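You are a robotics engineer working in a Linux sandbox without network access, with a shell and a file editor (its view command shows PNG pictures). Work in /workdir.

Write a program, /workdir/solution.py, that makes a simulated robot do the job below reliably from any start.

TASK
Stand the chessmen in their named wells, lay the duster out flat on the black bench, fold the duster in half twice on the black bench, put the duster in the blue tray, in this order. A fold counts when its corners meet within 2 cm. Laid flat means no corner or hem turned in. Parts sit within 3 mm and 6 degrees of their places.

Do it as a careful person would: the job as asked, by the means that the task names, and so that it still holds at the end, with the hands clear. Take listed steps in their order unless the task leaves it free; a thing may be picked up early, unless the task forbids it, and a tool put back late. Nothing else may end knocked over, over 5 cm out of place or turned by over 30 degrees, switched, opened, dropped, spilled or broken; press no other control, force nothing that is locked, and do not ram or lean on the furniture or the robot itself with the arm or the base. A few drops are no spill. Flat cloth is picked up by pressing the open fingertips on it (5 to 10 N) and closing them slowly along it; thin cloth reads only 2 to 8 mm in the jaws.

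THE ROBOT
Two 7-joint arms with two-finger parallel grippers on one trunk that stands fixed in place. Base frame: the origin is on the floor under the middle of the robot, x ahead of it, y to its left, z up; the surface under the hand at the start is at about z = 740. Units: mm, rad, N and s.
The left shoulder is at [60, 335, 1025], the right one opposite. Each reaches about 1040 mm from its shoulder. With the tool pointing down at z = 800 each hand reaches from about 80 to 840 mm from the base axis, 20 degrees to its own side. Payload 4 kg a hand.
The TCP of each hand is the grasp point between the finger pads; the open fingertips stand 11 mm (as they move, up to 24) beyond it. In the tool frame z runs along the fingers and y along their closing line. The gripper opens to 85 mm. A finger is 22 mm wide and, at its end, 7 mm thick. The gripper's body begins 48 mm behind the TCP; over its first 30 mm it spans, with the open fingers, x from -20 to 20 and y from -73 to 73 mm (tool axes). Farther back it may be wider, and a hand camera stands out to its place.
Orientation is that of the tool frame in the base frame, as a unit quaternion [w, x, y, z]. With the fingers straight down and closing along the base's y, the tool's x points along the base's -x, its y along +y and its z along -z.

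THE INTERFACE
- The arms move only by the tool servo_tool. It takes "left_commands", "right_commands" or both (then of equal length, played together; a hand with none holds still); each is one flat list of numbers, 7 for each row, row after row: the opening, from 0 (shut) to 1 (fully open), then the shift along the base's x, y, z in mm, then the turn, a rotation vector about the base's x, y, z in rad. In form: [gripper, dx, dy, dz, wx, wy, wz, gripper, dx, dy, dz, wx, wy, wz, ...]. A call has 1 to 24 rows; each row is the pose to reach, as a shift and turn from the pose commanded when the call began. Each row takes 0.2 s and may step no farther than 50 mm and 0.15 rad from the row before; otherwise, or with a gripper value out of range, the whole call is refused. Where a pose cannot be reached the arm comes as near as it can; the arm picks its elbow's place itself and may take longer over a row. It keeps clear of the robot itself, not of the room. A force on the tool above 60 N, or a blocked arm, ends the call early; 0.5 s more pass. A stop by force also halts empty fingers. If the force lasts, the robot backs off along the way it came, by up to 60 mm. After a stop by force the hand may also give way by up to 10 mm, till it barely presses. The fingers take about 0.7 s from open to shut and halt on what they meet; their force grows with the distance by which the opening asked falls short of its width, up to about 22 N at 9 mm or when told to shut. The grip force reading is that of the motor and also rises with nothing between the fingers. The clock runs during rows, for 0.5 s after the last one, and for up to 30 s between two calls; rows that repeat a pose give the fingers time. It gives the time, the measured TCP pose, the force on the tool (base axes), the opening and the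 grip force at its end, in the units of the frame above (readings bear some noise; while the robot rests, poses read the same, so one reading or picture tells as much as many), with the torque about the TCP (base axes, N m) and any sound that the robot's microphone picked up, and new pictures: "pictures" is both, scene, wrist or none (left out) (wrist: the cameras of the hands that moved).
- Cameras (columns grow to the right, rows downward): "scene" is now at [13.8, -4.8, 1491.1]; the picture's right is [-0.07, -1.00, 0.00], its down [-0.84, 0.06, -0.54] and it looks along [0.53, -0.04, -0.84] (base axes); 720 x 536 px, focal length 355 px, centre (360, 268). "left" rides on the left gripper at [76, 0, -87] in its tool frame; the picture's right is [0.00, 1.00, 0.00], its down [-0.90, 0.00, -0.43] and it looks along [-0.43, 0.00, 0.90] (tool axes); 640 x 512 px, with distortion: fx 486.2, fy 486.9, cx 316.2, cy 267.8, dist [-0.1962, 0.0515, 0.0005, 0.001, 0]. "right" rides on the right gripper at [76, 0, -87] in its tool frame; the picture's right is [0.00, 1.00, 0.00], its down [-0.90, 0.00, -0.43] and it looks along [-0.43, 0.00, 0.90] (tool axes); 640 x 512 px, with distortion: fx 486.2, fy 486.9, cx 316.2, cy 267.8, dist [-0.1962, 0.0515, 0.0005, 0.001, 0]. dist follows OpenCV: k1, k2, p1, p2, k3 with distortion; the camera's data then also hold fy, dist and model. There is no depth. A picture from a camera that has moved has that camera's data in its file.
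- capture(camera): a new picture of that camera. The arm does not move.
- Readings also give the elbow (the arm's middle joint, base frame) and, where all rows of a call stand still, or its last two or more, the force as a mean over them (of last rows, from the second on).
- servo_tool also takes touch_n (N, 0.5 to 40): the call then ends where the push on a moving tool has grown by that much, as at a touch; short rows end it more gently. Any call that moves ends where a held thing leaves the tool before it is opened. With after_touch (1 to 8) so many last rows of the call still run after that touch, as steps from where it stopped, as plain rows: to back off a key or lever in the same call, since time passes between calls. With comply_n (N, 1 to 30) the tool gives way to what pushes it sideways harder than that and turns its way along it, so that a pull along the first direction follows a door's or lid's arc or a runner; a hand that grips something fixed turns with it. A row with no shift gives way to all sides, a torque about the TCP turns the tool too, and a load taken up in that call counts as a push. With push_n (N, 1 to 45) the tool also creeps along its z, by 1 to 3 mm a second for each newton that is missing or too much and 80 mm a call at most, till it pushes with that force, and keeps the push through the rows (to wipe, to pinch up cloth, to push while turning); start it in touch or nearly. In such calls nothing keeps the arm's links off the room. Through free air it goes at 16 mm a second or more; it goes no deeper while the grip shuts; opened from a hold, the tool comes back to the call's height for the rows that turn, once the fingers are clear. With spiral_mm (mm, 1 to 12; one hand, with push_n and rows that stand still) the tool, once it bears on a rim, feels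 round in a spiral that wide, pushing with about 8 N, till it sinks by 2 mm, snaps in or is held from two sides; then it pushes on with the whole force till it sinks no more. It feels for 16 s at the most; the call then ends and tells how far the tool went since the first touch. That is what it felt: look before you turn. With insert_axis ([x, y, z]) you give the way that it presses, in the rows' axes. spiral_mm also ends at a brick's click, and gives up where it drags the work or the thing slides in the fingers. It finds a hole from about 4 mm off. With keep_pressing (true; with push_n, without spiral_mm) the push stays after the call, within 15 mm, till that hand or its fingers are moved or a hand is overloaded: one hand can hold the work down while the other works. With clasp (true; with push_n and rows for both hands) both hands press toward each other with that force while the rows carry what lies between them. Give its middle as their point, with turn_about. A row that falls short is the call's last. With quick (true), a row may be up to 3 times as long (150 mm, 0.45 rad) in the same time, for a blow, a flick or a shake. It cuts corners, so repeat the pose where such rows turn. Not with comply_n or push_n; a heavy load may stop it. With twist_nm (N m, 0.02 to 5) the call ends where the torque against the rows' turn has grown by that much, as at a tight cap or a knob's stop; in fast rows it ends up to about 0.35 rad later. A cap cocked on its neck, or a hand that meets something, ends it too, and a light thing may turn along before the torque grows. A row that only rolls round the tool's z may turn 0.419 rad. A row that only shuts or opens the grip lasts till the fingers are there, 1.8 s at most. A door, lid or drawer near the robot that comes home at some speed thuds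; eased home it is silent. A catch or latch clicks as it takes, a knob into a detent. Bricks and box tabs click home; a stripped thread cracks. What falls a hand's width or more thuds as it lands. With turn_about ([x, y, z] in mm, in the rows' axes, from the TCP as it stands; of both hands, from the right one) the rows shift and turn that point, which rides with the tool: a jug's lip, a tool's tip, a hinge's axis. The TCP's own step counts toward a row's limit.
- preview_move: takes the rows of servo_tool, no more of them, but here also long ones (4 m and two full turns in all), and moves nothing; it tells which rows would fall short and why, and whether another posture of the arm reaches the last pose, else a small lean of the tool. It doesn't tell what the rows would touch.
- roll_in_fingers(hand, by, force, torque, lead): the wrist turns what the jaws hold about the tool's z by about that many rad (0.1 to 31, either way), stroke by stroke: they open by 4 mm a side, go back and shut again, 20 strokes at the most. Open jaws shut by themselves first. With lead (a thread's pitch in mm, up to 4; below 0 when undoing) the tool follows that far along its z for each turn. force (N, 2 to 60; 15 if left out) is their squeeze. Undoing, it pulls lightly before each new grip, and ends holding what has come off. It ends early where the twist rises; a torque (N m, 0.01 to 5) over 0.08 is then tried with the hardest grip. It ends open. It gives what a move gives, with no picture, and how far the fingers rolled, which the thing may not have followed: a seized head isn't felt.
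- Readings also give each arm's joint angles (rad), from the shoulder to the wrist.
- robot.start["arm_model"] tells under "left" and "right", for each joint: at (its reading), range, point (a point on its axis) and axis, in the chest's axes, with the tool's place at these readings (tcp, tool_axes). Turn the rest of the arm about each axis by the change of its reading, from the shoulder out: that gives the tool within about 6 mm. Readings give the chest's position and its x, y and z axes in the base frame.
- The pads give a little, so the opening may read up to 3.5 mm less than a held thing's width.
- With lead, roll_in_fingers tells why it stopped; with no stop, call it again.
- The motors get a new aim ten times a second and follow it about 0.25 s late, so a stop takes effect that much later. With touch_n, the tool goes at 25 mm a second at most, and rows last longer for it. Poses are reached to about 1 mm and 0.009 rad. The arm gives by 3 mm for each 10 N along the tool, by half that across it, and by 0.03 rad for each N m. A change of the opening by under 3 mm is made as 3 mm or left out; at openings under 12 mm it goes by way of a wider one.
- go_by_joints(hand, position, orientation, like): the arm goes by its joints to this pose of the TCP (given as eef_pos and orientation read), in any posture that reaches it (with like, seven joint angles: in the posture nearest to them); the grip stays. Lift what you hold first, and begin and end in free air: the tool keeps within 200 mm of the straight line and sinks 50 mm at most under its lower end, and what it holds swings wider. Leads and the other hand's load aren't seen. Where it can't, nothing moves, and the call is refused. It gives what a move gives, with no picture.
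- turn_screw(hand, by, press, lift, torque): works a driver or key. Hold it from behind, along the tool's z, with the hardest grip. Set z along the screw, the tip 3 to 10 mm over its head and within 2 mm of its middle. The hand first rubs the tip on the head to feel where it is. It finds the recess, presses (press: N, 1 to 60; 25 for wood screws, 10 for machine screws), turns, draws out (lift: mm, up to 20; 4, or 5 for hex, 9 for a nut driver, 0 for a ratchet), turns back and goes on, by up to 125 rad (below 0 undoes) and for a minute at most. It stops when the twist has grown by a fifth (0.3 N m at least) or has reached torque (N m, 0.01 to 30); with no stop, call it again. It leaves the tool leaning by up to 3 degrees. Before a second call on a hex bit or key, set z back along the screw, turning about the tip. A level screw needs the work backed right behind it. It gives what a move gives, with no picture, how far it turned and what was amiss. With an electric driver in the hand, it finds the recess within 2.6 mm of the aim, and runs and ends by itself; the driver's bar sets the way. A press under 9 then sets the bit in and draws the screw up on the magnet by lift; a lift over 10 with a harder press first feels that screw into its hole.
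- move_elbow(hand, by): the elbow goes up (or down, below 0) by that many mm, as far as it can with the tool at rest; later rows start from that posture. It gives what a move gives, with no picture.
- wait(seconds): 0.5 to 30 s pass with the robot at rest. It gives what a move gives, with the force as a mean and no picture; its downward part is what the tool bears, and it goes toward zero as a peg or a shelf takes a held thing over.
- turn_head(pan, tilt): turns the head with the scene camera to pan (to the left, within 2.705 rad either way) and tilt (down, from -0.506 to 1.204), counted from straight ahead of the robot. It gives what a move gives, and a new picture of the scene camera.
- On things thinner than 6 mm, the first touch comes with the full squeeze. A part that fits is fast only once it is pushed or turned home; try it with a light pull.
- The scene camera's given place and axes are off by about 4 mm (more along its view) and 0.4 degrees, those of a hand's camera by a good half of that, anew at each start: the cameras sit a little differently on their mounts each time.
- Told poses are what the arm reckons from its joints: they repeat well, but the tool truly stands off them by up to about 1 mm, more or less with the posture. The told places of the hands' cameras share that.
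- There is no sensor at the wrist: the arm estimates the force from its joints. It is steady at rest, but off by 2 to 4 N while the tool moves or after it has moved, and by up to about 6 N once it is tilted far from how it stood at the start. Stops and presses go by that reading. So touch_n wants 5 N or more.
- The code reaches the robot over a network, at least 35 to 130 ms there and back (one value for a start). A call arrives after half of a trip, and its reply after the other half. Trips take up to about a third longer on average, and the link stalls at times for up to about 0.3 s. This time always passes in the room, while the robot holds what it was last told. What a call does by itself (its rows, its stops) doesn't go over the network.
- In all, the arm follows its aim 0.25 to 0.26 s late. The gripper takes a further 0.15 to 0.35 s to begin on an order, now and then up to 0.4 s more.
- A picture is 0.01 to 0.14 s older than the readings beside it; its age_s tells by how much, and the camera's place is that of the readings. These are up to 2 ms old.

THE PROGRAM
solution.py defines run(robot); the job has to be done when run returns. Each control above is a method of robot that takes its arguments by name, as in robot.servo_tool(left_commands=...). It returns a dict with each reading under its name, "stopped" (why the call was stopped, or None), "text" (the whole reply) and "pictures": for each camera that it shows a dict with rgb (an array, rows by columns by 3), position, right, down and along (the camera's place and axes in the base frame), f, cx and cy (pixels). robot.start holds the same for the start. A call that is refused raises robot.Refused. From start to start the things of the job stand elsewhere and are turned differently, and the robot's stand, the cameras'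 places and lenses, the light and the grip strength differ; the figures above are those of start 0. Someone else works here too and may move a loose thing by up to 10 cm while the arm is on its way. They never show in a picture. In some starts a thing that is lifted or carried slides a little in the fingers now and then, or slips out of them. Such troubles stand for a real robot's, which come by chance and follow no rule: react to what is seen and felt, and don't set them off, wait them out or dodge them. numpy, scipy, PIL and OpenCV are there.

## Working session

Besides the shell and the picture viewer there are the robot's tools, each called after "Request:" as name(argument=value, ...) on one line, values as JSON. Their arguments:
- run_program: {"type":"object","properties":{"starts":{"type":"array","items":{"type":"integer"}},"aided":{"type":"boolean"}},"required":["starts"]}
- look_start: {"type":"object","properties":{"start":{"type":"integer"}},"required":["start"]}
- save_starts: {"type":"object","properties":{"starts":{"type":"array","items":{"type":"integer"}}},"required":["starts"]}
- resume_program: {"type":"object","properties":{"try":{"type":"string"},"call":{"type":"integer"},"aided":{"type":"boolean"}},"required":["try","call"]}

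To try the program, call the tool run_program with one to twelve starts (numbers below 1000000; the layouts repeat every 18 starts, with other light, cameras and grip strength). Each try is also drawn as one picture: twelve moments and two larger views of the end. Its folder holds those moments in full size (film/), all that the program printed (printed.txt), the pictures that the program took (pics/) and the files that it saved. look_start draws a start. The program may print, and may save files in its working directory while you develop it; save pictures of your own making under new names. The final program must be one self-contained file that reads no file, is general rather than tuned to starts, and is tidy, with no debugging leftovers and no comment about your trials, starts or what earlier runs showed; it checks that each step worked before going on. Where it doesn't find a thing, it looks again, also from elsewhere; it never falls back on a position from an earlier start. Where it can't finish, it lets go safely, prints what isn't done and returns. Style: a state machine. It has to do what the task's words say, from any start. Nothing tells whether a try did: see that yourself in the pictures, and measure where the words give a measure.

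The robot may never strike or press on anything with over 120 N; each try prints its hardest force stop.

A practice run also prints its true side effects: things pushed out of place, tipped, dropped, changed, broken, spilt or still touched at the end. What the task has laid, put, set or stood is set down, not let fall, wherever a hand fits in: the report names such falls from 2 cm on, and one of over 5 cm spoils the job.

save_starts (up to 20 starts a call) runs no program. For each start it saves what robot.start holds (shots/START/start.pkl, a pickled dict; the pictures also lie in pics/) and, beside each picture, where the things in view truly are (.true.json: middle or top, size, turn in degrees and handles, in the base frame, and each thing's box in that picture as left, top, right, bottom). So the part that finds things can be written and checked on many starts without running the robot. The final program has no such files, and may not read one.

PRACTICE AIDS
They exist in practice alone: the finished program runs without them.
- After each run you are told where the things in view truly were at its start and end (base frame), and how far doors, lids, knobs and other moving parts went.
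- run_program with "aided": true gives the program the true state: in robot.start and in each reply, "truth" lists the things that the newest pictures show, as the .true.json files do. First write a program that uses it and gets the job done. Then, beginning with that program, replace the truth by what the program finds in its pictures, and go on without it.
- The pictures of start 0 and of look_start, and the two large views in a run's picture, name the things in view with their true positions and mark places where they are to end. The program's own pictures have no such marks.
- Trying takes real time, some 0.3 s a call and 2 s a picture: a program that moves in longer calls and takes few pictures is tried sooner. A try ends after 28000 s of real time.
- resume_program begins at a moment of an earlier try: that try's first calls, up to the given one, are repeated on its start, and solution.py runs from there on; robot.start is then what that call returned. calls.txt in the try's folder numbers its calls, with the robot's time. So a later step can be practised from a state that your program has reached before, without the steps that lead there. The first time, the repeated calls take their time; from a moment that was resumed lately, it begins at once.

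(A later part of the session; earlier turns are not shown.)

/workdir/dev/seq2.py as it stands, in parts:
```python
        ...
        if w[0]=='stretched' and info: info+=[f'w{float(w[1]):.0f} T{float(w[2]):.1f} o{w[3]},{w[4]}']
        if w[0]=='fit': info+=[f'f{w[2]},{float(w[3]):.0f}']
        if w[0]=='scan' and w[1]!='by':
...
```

View /workdir/pics/m.png

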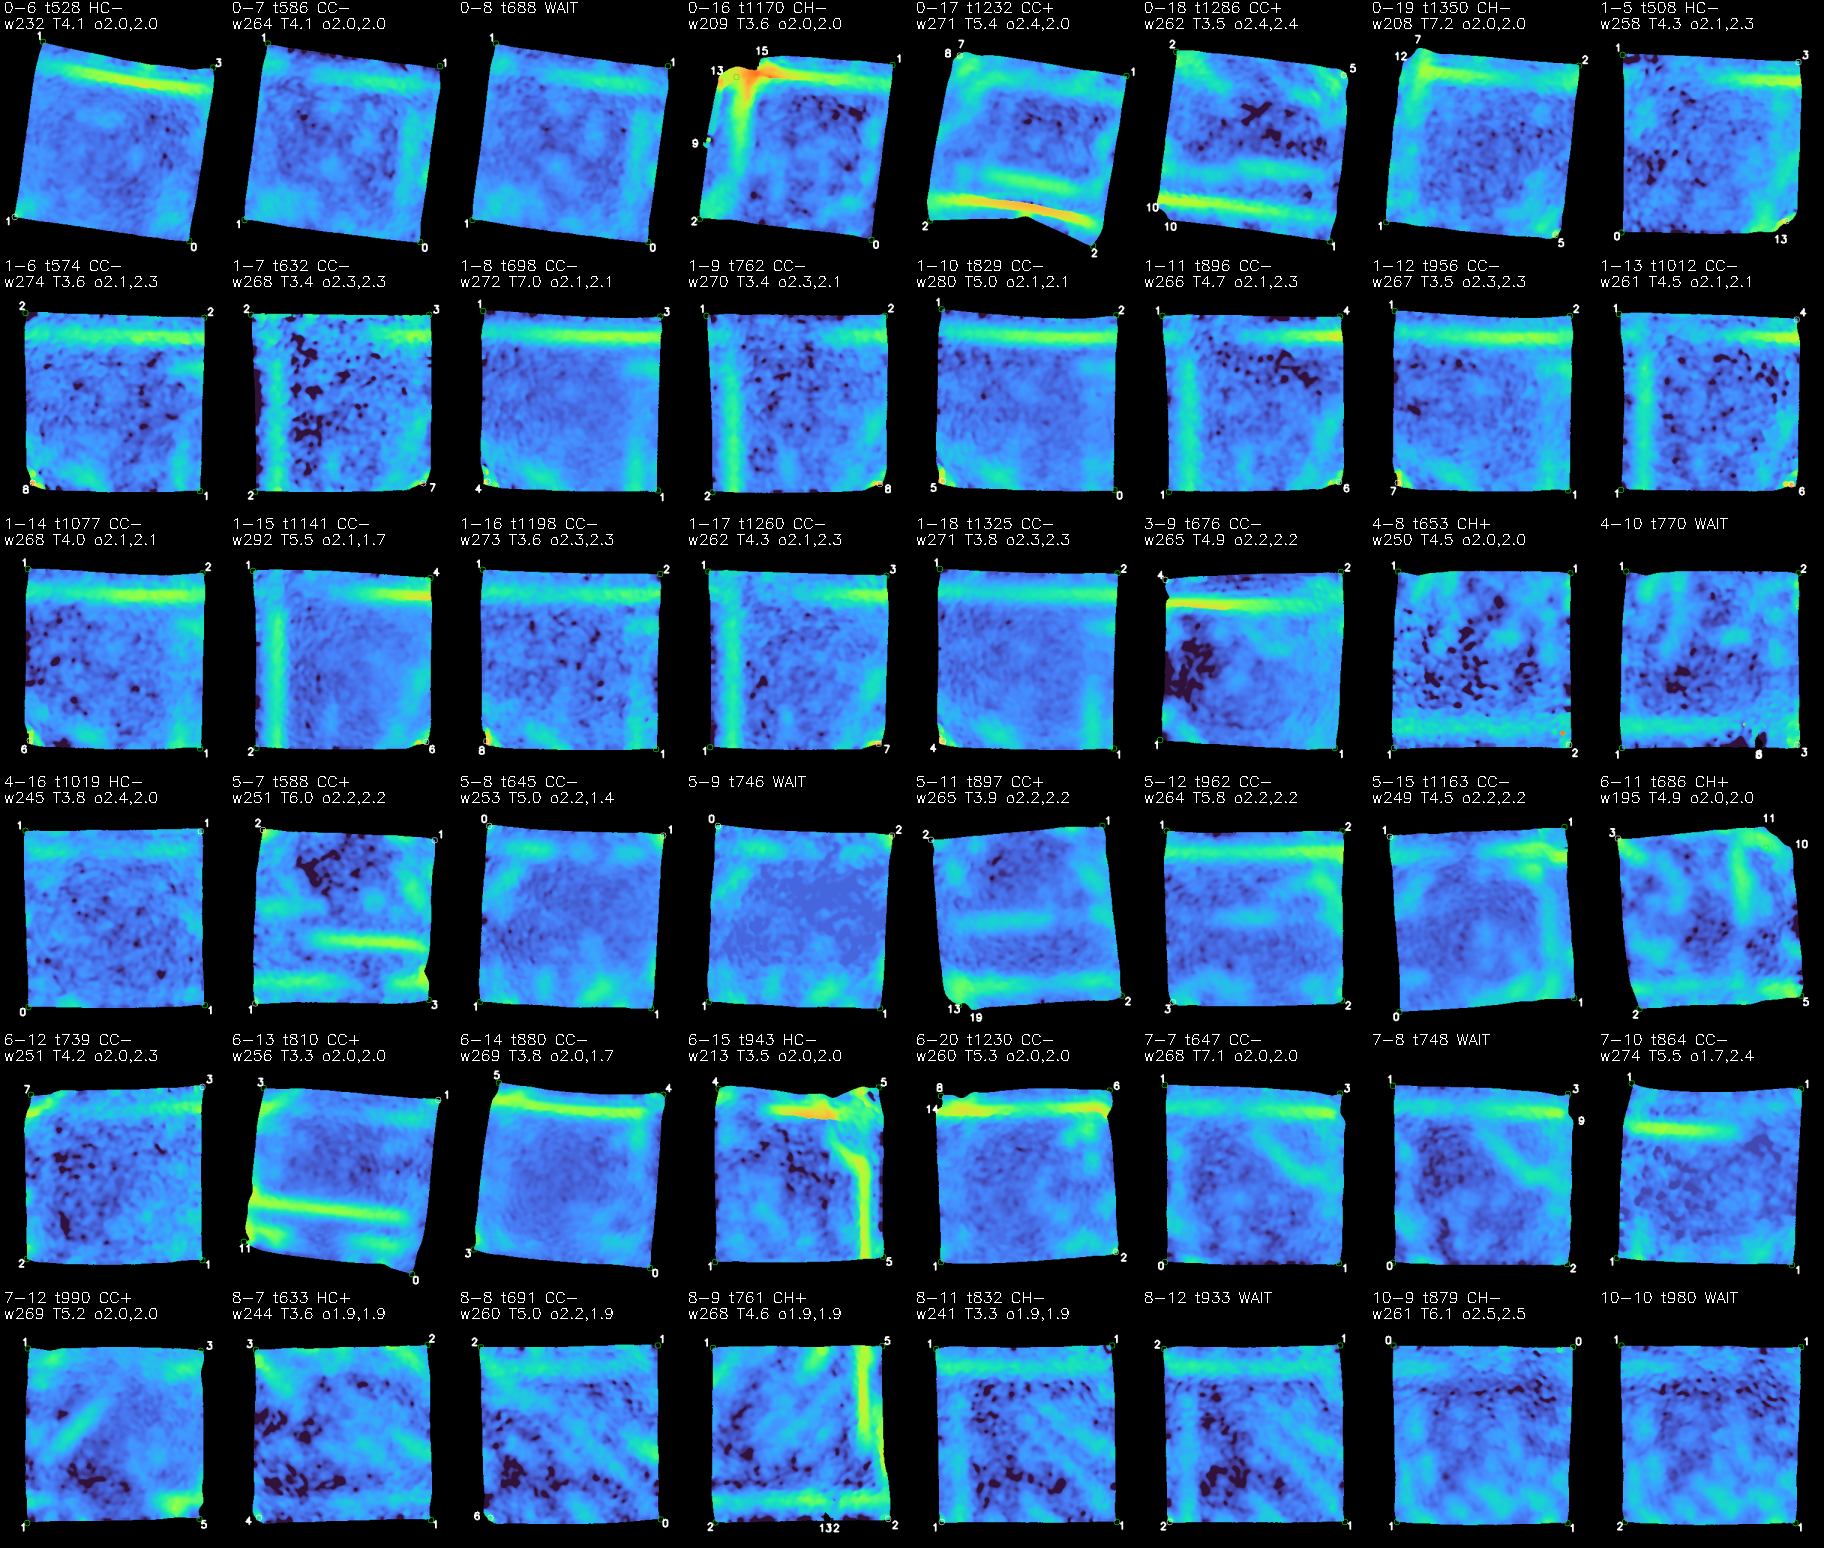

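```bash
cd /workdir && sed -i "s/if w\[0\]=='fit': /if w[:2]==['fit','in']: /" dev/seq2.py && python3 dev/seq2.py 054_start12:7-18 054_start6:10-21 && echo ok
```

```text
ok
```

View /workdir/pics/m.png

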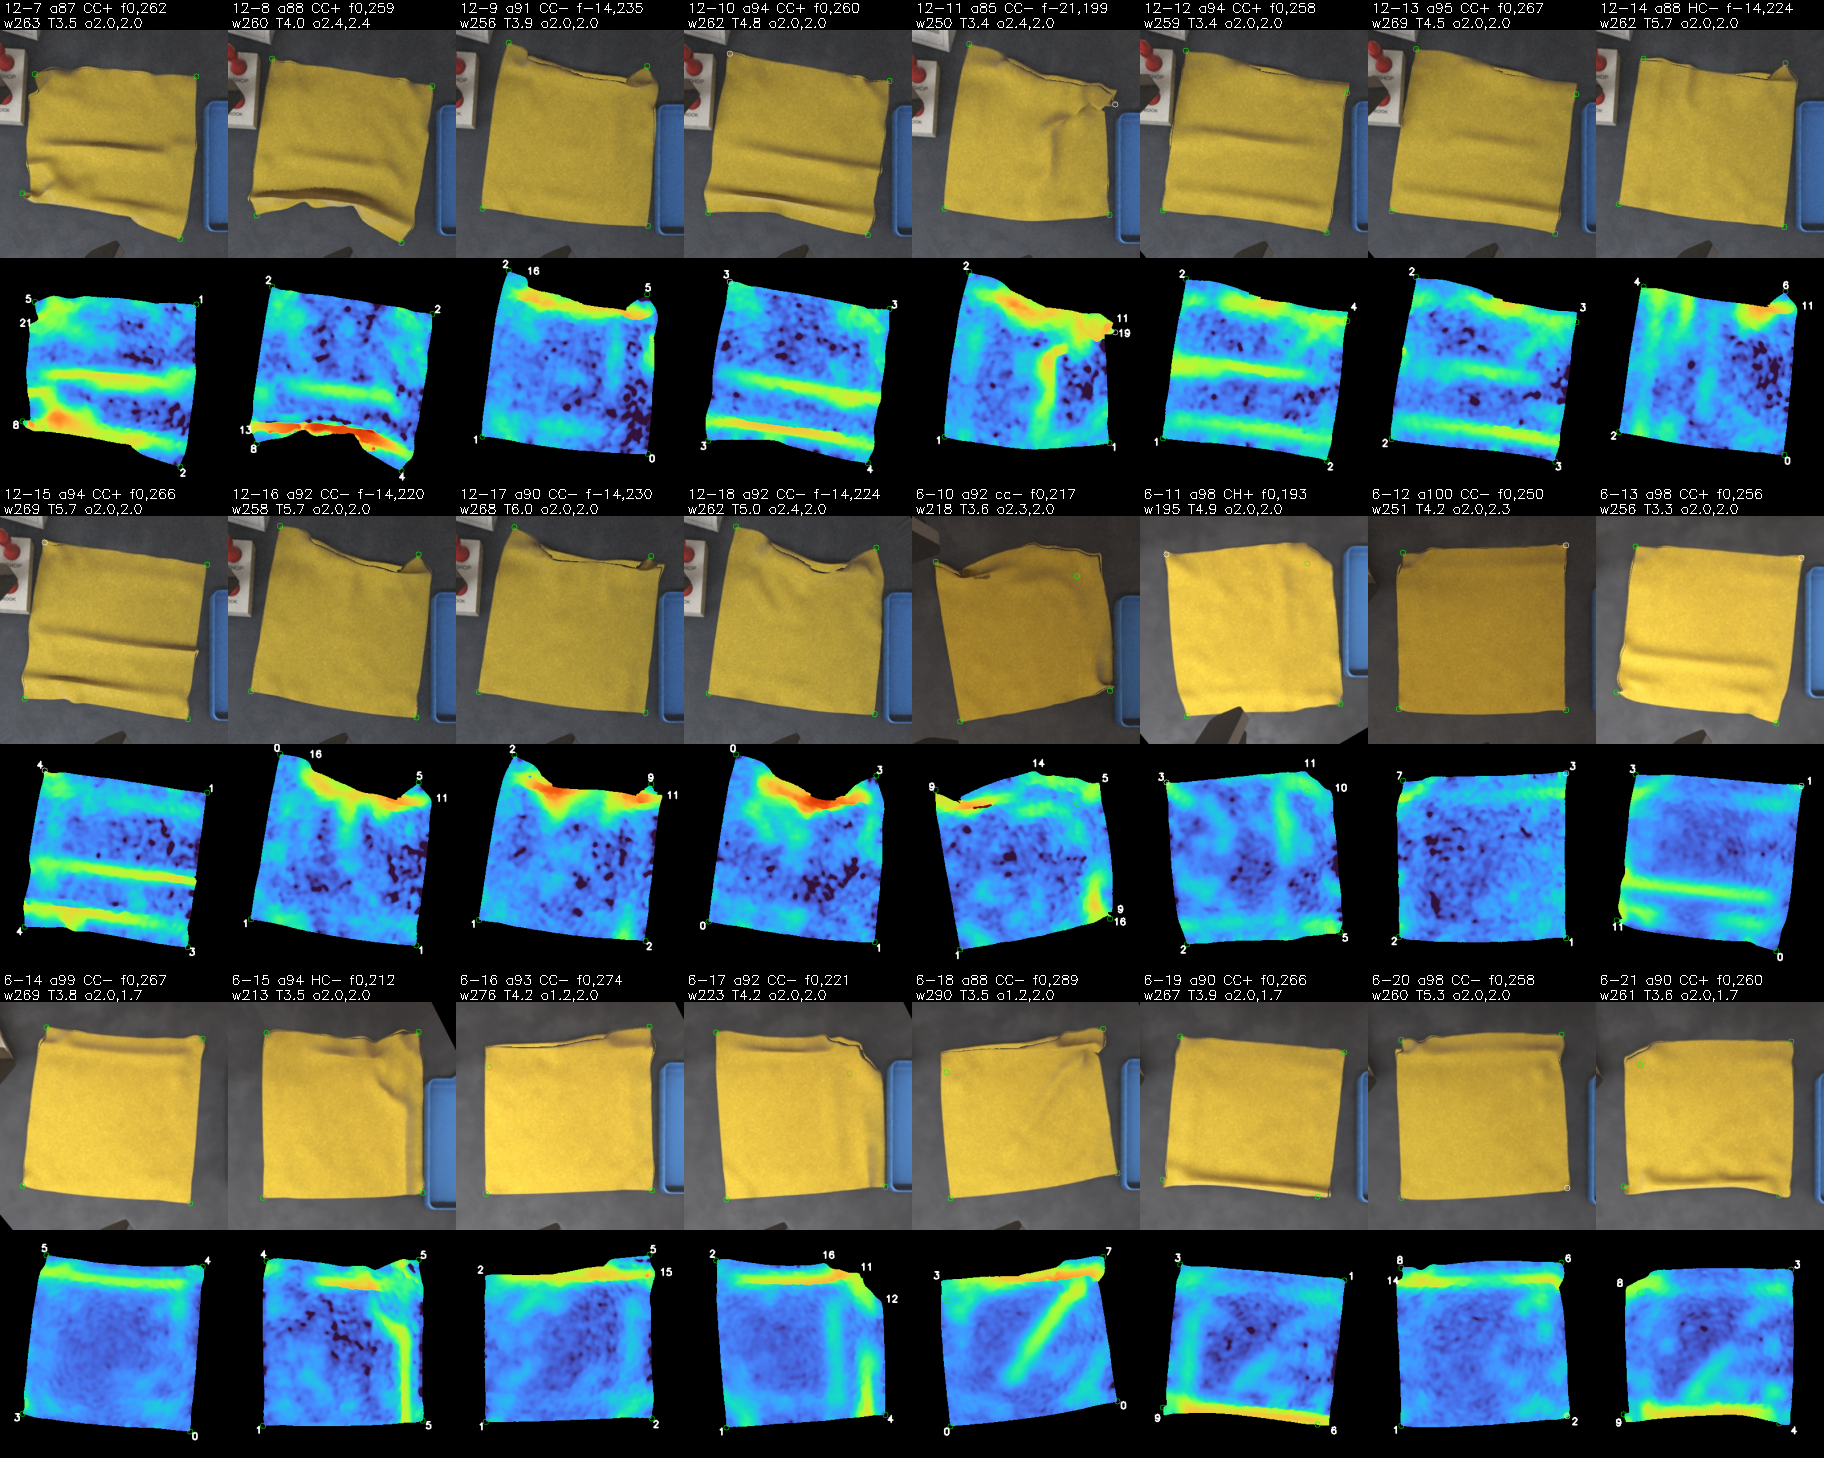

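```bash
cd /workdir
python3 dev/f1s.py 054 first_fold v | cut -c1-260; cp pics/m.png pics/m1.png; python3 dev/f1s.py 054 second_fold v| cut -c1-260; cp pics/m.png pics/m2.png;  python3 dev/f1s.py 054 put_in_tray v| cut -c1-260; python3 - <<'E'
import cv2,numpy as np
a,b,c=[cv2.imread(f'pics/{n}.png') for n in('m1','m2','m')]
h=a.shape[0]//2; a=np.hstack([a[:h],a[h:,:753]])[251:]; w=max(a.shape[1],b.shape[1]+c.shape[1])
r=np.hstack([b[251:],c[251:]]); P=lambda x:cv2.copyMakeBorder(x,0,0,0,w-x.shape[1],0)
im=np.vstack([P(a),P(r)]); cv2.imwrite('pics/m.png',cv2.resize(im,None,fx=.68,fy=.68,interpolation=cv2.INTER_AREA))
E
```

```text
start0 8 gap 295 [[335, -266, 741], [372, 27, 741], [666, -12, 741], [628, -299, 741]] 
start0 9 gap 4 [[312, -115, 742], [314, -112, 741], [599, -188, 741], [598, -187, 742]]  3.38 1.36 2 [487.5, -27.0] 75 0.5 -7 left [369.5, -119.0] 44 2.0 right [626.4, -153.2] 44 2.0
start4 10 gap 292 [[535, -201, 742], [249, -199, 752], [244, 93, 741], [538, 86, 741]] 
start4 12 gap 8 [[602, -3, 745], [311, -34, 741], [305, -35, 746], [598, 0, 748]]  2.23 0.58 2 [468.0, -125.5] -90 0.1 1 left [263.6, -52.8] 44 2.0 right [520.8, -57.0] 44 2.0
start4 17 gap 7 [[619, 0, 747], [616, -1, 741], [321, 3, 741], [327, 4, 743]]  2.81 0.58 2 [468.0, -125.5] -90 0.3 -1 left [348.0, -58.5] 44 2.0 right [609.4, -53.4] 44 2.0
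start5 9 gap 290 [[342, 132, 741], [331, -153, 741], [619, -173, 750], [635, 117, 749]] 
start5 16 gap 7 [[316, -88, 742], [321, -83, 742], [613, -89, 745], [614, -90, 741]]  1.52 0.34 2 [468.0, 38.5] 90 0.5 -4 left [613.2, -38.6] 44 2.2 right [358.7, -55.2] 44 2.2
start7 8 gap 292 [[637, 110, 741], [342, 110, 741], [340, -180, 741], [623, -182, 741]] 
start7 9 gap 10 [[629, -88, 741], [332, -90, 741], [331, -86, 741], [620, -85, 742]]  1.49 0.29 2 [476.0, 38.5] 90 0.5 0 left [614.4, -40.0] 44 2.0 right [356.2, -40.2] 44 2.0
start7 13 gap 4 [[327, -86, 741], [331, -85, 742], [618, -90, 741], [621, -88, 741]]  1.51 0.29 2 [476.0, 38.5] 90 0.5 0 left [587.4, -46.6] 44 2.0 right [335.5, -46.1] 44 2.0
start8 12 gap 293 [[725, 61, 741], [731, -232, 741], [437, -240, 742], [437, 52, 750]] 
start8 13 gap 15 [[398, -72, 742], [680, -153, 741], [688, -157, 744], [405, -81, 751]]  4.78 1.94 2 [573.3, 5.9] 75 0.3 75 left [582.1, 41.1] 44 1.9 right [583.2, -219.1] 44 1.9
start10 10 gap 294 [[434, -148, 741], [436, 136, 741], [730, 142, 741], [727, -157, 742]] 
start10 11 gap 10 [[682, 28, 741], [404, 105, 742], [397, 112, 744], [685, 34, 745]]  2.88 1.09 2 [508.9, -53.8] -105 0.5 75 left [581.1, 123.5] 44 2.1 right [579.3, -135.4] 44 2.1
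start15 17 gap 289 [[385, 108, 741], [665, 59, 741], [639, -211, 741], [351, -185, 741]] 
start15 18 gap 5 [[325, 39, 742], [613, 34, 744], [618, 33, 744], [327, 36, 741]]  2.18 0.54 2 [474.0, -90.5] -90 0.3 6 left [385.5, -41.6] 44 2.0 right [636.1, -70.0] 44 2.0
start16 8 gap 293 [[303, -274, 741], [330, 9, 741], [613, -5, 741], [596, -298, 741]] 
start16 9 gap 10 [[355, -122, 742], [360, -113, 741], [638, -199, 743], [639, -201, 745]]  2.73 1.03 2 [533.1, -38.2] 75 0.5 -11 left [340.9, -132.7] 44 2.0 right [591.4, -150.0] 44 2.0
start4 18 gap 9 [[402, 35, 741], [398, 31, 746], [395, 33, 747], [402, 34, 747]]  2.87 0.26 2 [518.5, -47.0] 0 0.5 1 right [469.2, -136.0] 54 4.1
start7 14 gap 19 [[418, -78, 741], [425, -77, 743], [437, -82, 741], [425, -81, 741]]  3.0 0.43 2 [526.5, 10.0] 0 0.3 1 left [475.9, 47.8] 54 3.7
start8 14 gap 19 [[476, -171, 744], [477, -172, 741], [486, -178, 741], [491, -178, 753]]  3.62 0.72 2 [596.5, -96.0] 0 0.5 16 left [579.1, 14.5] 54 1.9
start10 12 gap 11 [[457, 76, 742], [455, 75, 745], [456, 80, 746], [465, 79, 741]]  3.25 0.44 2 [572.5, -5.0] 0 0.5 15 right [505.5, -60.9] 54 4.0
start15 19 gap 11 [[403, 90, 745], [409, 84, 741], [403, 84, 741], [399, 88, 742]]  3.02 0.46 2 [524.5, 10.0] 0 0.3 0 right [473.9, -98.8] 54 2.4
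start16 10 gap 6 [[411, -121, 746], [411, -118, 745], [412, -119, 741], [415, -120, 741]]  3.12 0.35 2 [522.5, -31.0] 0 0.3 17 left [537.3, -31.6] 54 2.0
start4 19 gap 22 [[372, -250, 745], [371, -253, 750], [368, -248, 752], [389, -242, 750]]  5.12 0.48 2 [489.3, -335.0] -7 0.1 -4 left [536.2, 14.4] 34 2.4 right [530.6, -99.4] 34 2.7
start7 15 gap 9 [[414, -504, 746], [416, -499, 747], [422, -505, 745], [416, -504, 745]]  6.33 5.0 1 [540.3, -453.2] 0 0.5 -9 right [553.2, -15.5] 34 3.7
start8 16 gap 228 [[412, -279, 741], [499, -243, 761], [455, -466, 745], [506, -467, 755]]  6.23 5.0 1 [591.0, -400.6] 0 0.3 -1 right [599.2, -128.6] 34 1.1 right [596.2, -128.7] 41 1.5 right [593.2, -128.7] 48 1.9
start10 13 gap 65 [[441, -325, 745], [437, -325, 749], [466, -274, 746], [471, -270, 745]]  5.41 0.48 2 [589.8, -335.2] -7 0.1 -1 left [593.9, 53.9] 34 1.5 right [582.7, -59.5] 34 2.9 left [590.9, 54.2] 41 2.5
start15 20 gap 12 [[422, -248, 747], [427, -259, 745], [422, -254, 745], [419, -251, 746]]  5.3 0.48 2 [539.8, -336.2] -7 0.1 -4 left [542.5, 73.5] 34 2.4 right [537.1, -42.8] 34 2.8
start16 11 gap 8 [[417, -555, 752], [418, -553, 751], [419, -555, 745], [420, -552, 745]]  6.13 5.0 1 [541.6, -501.7] 0 0.3 -7 right [544.6, -56.1] 34 3.2
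```

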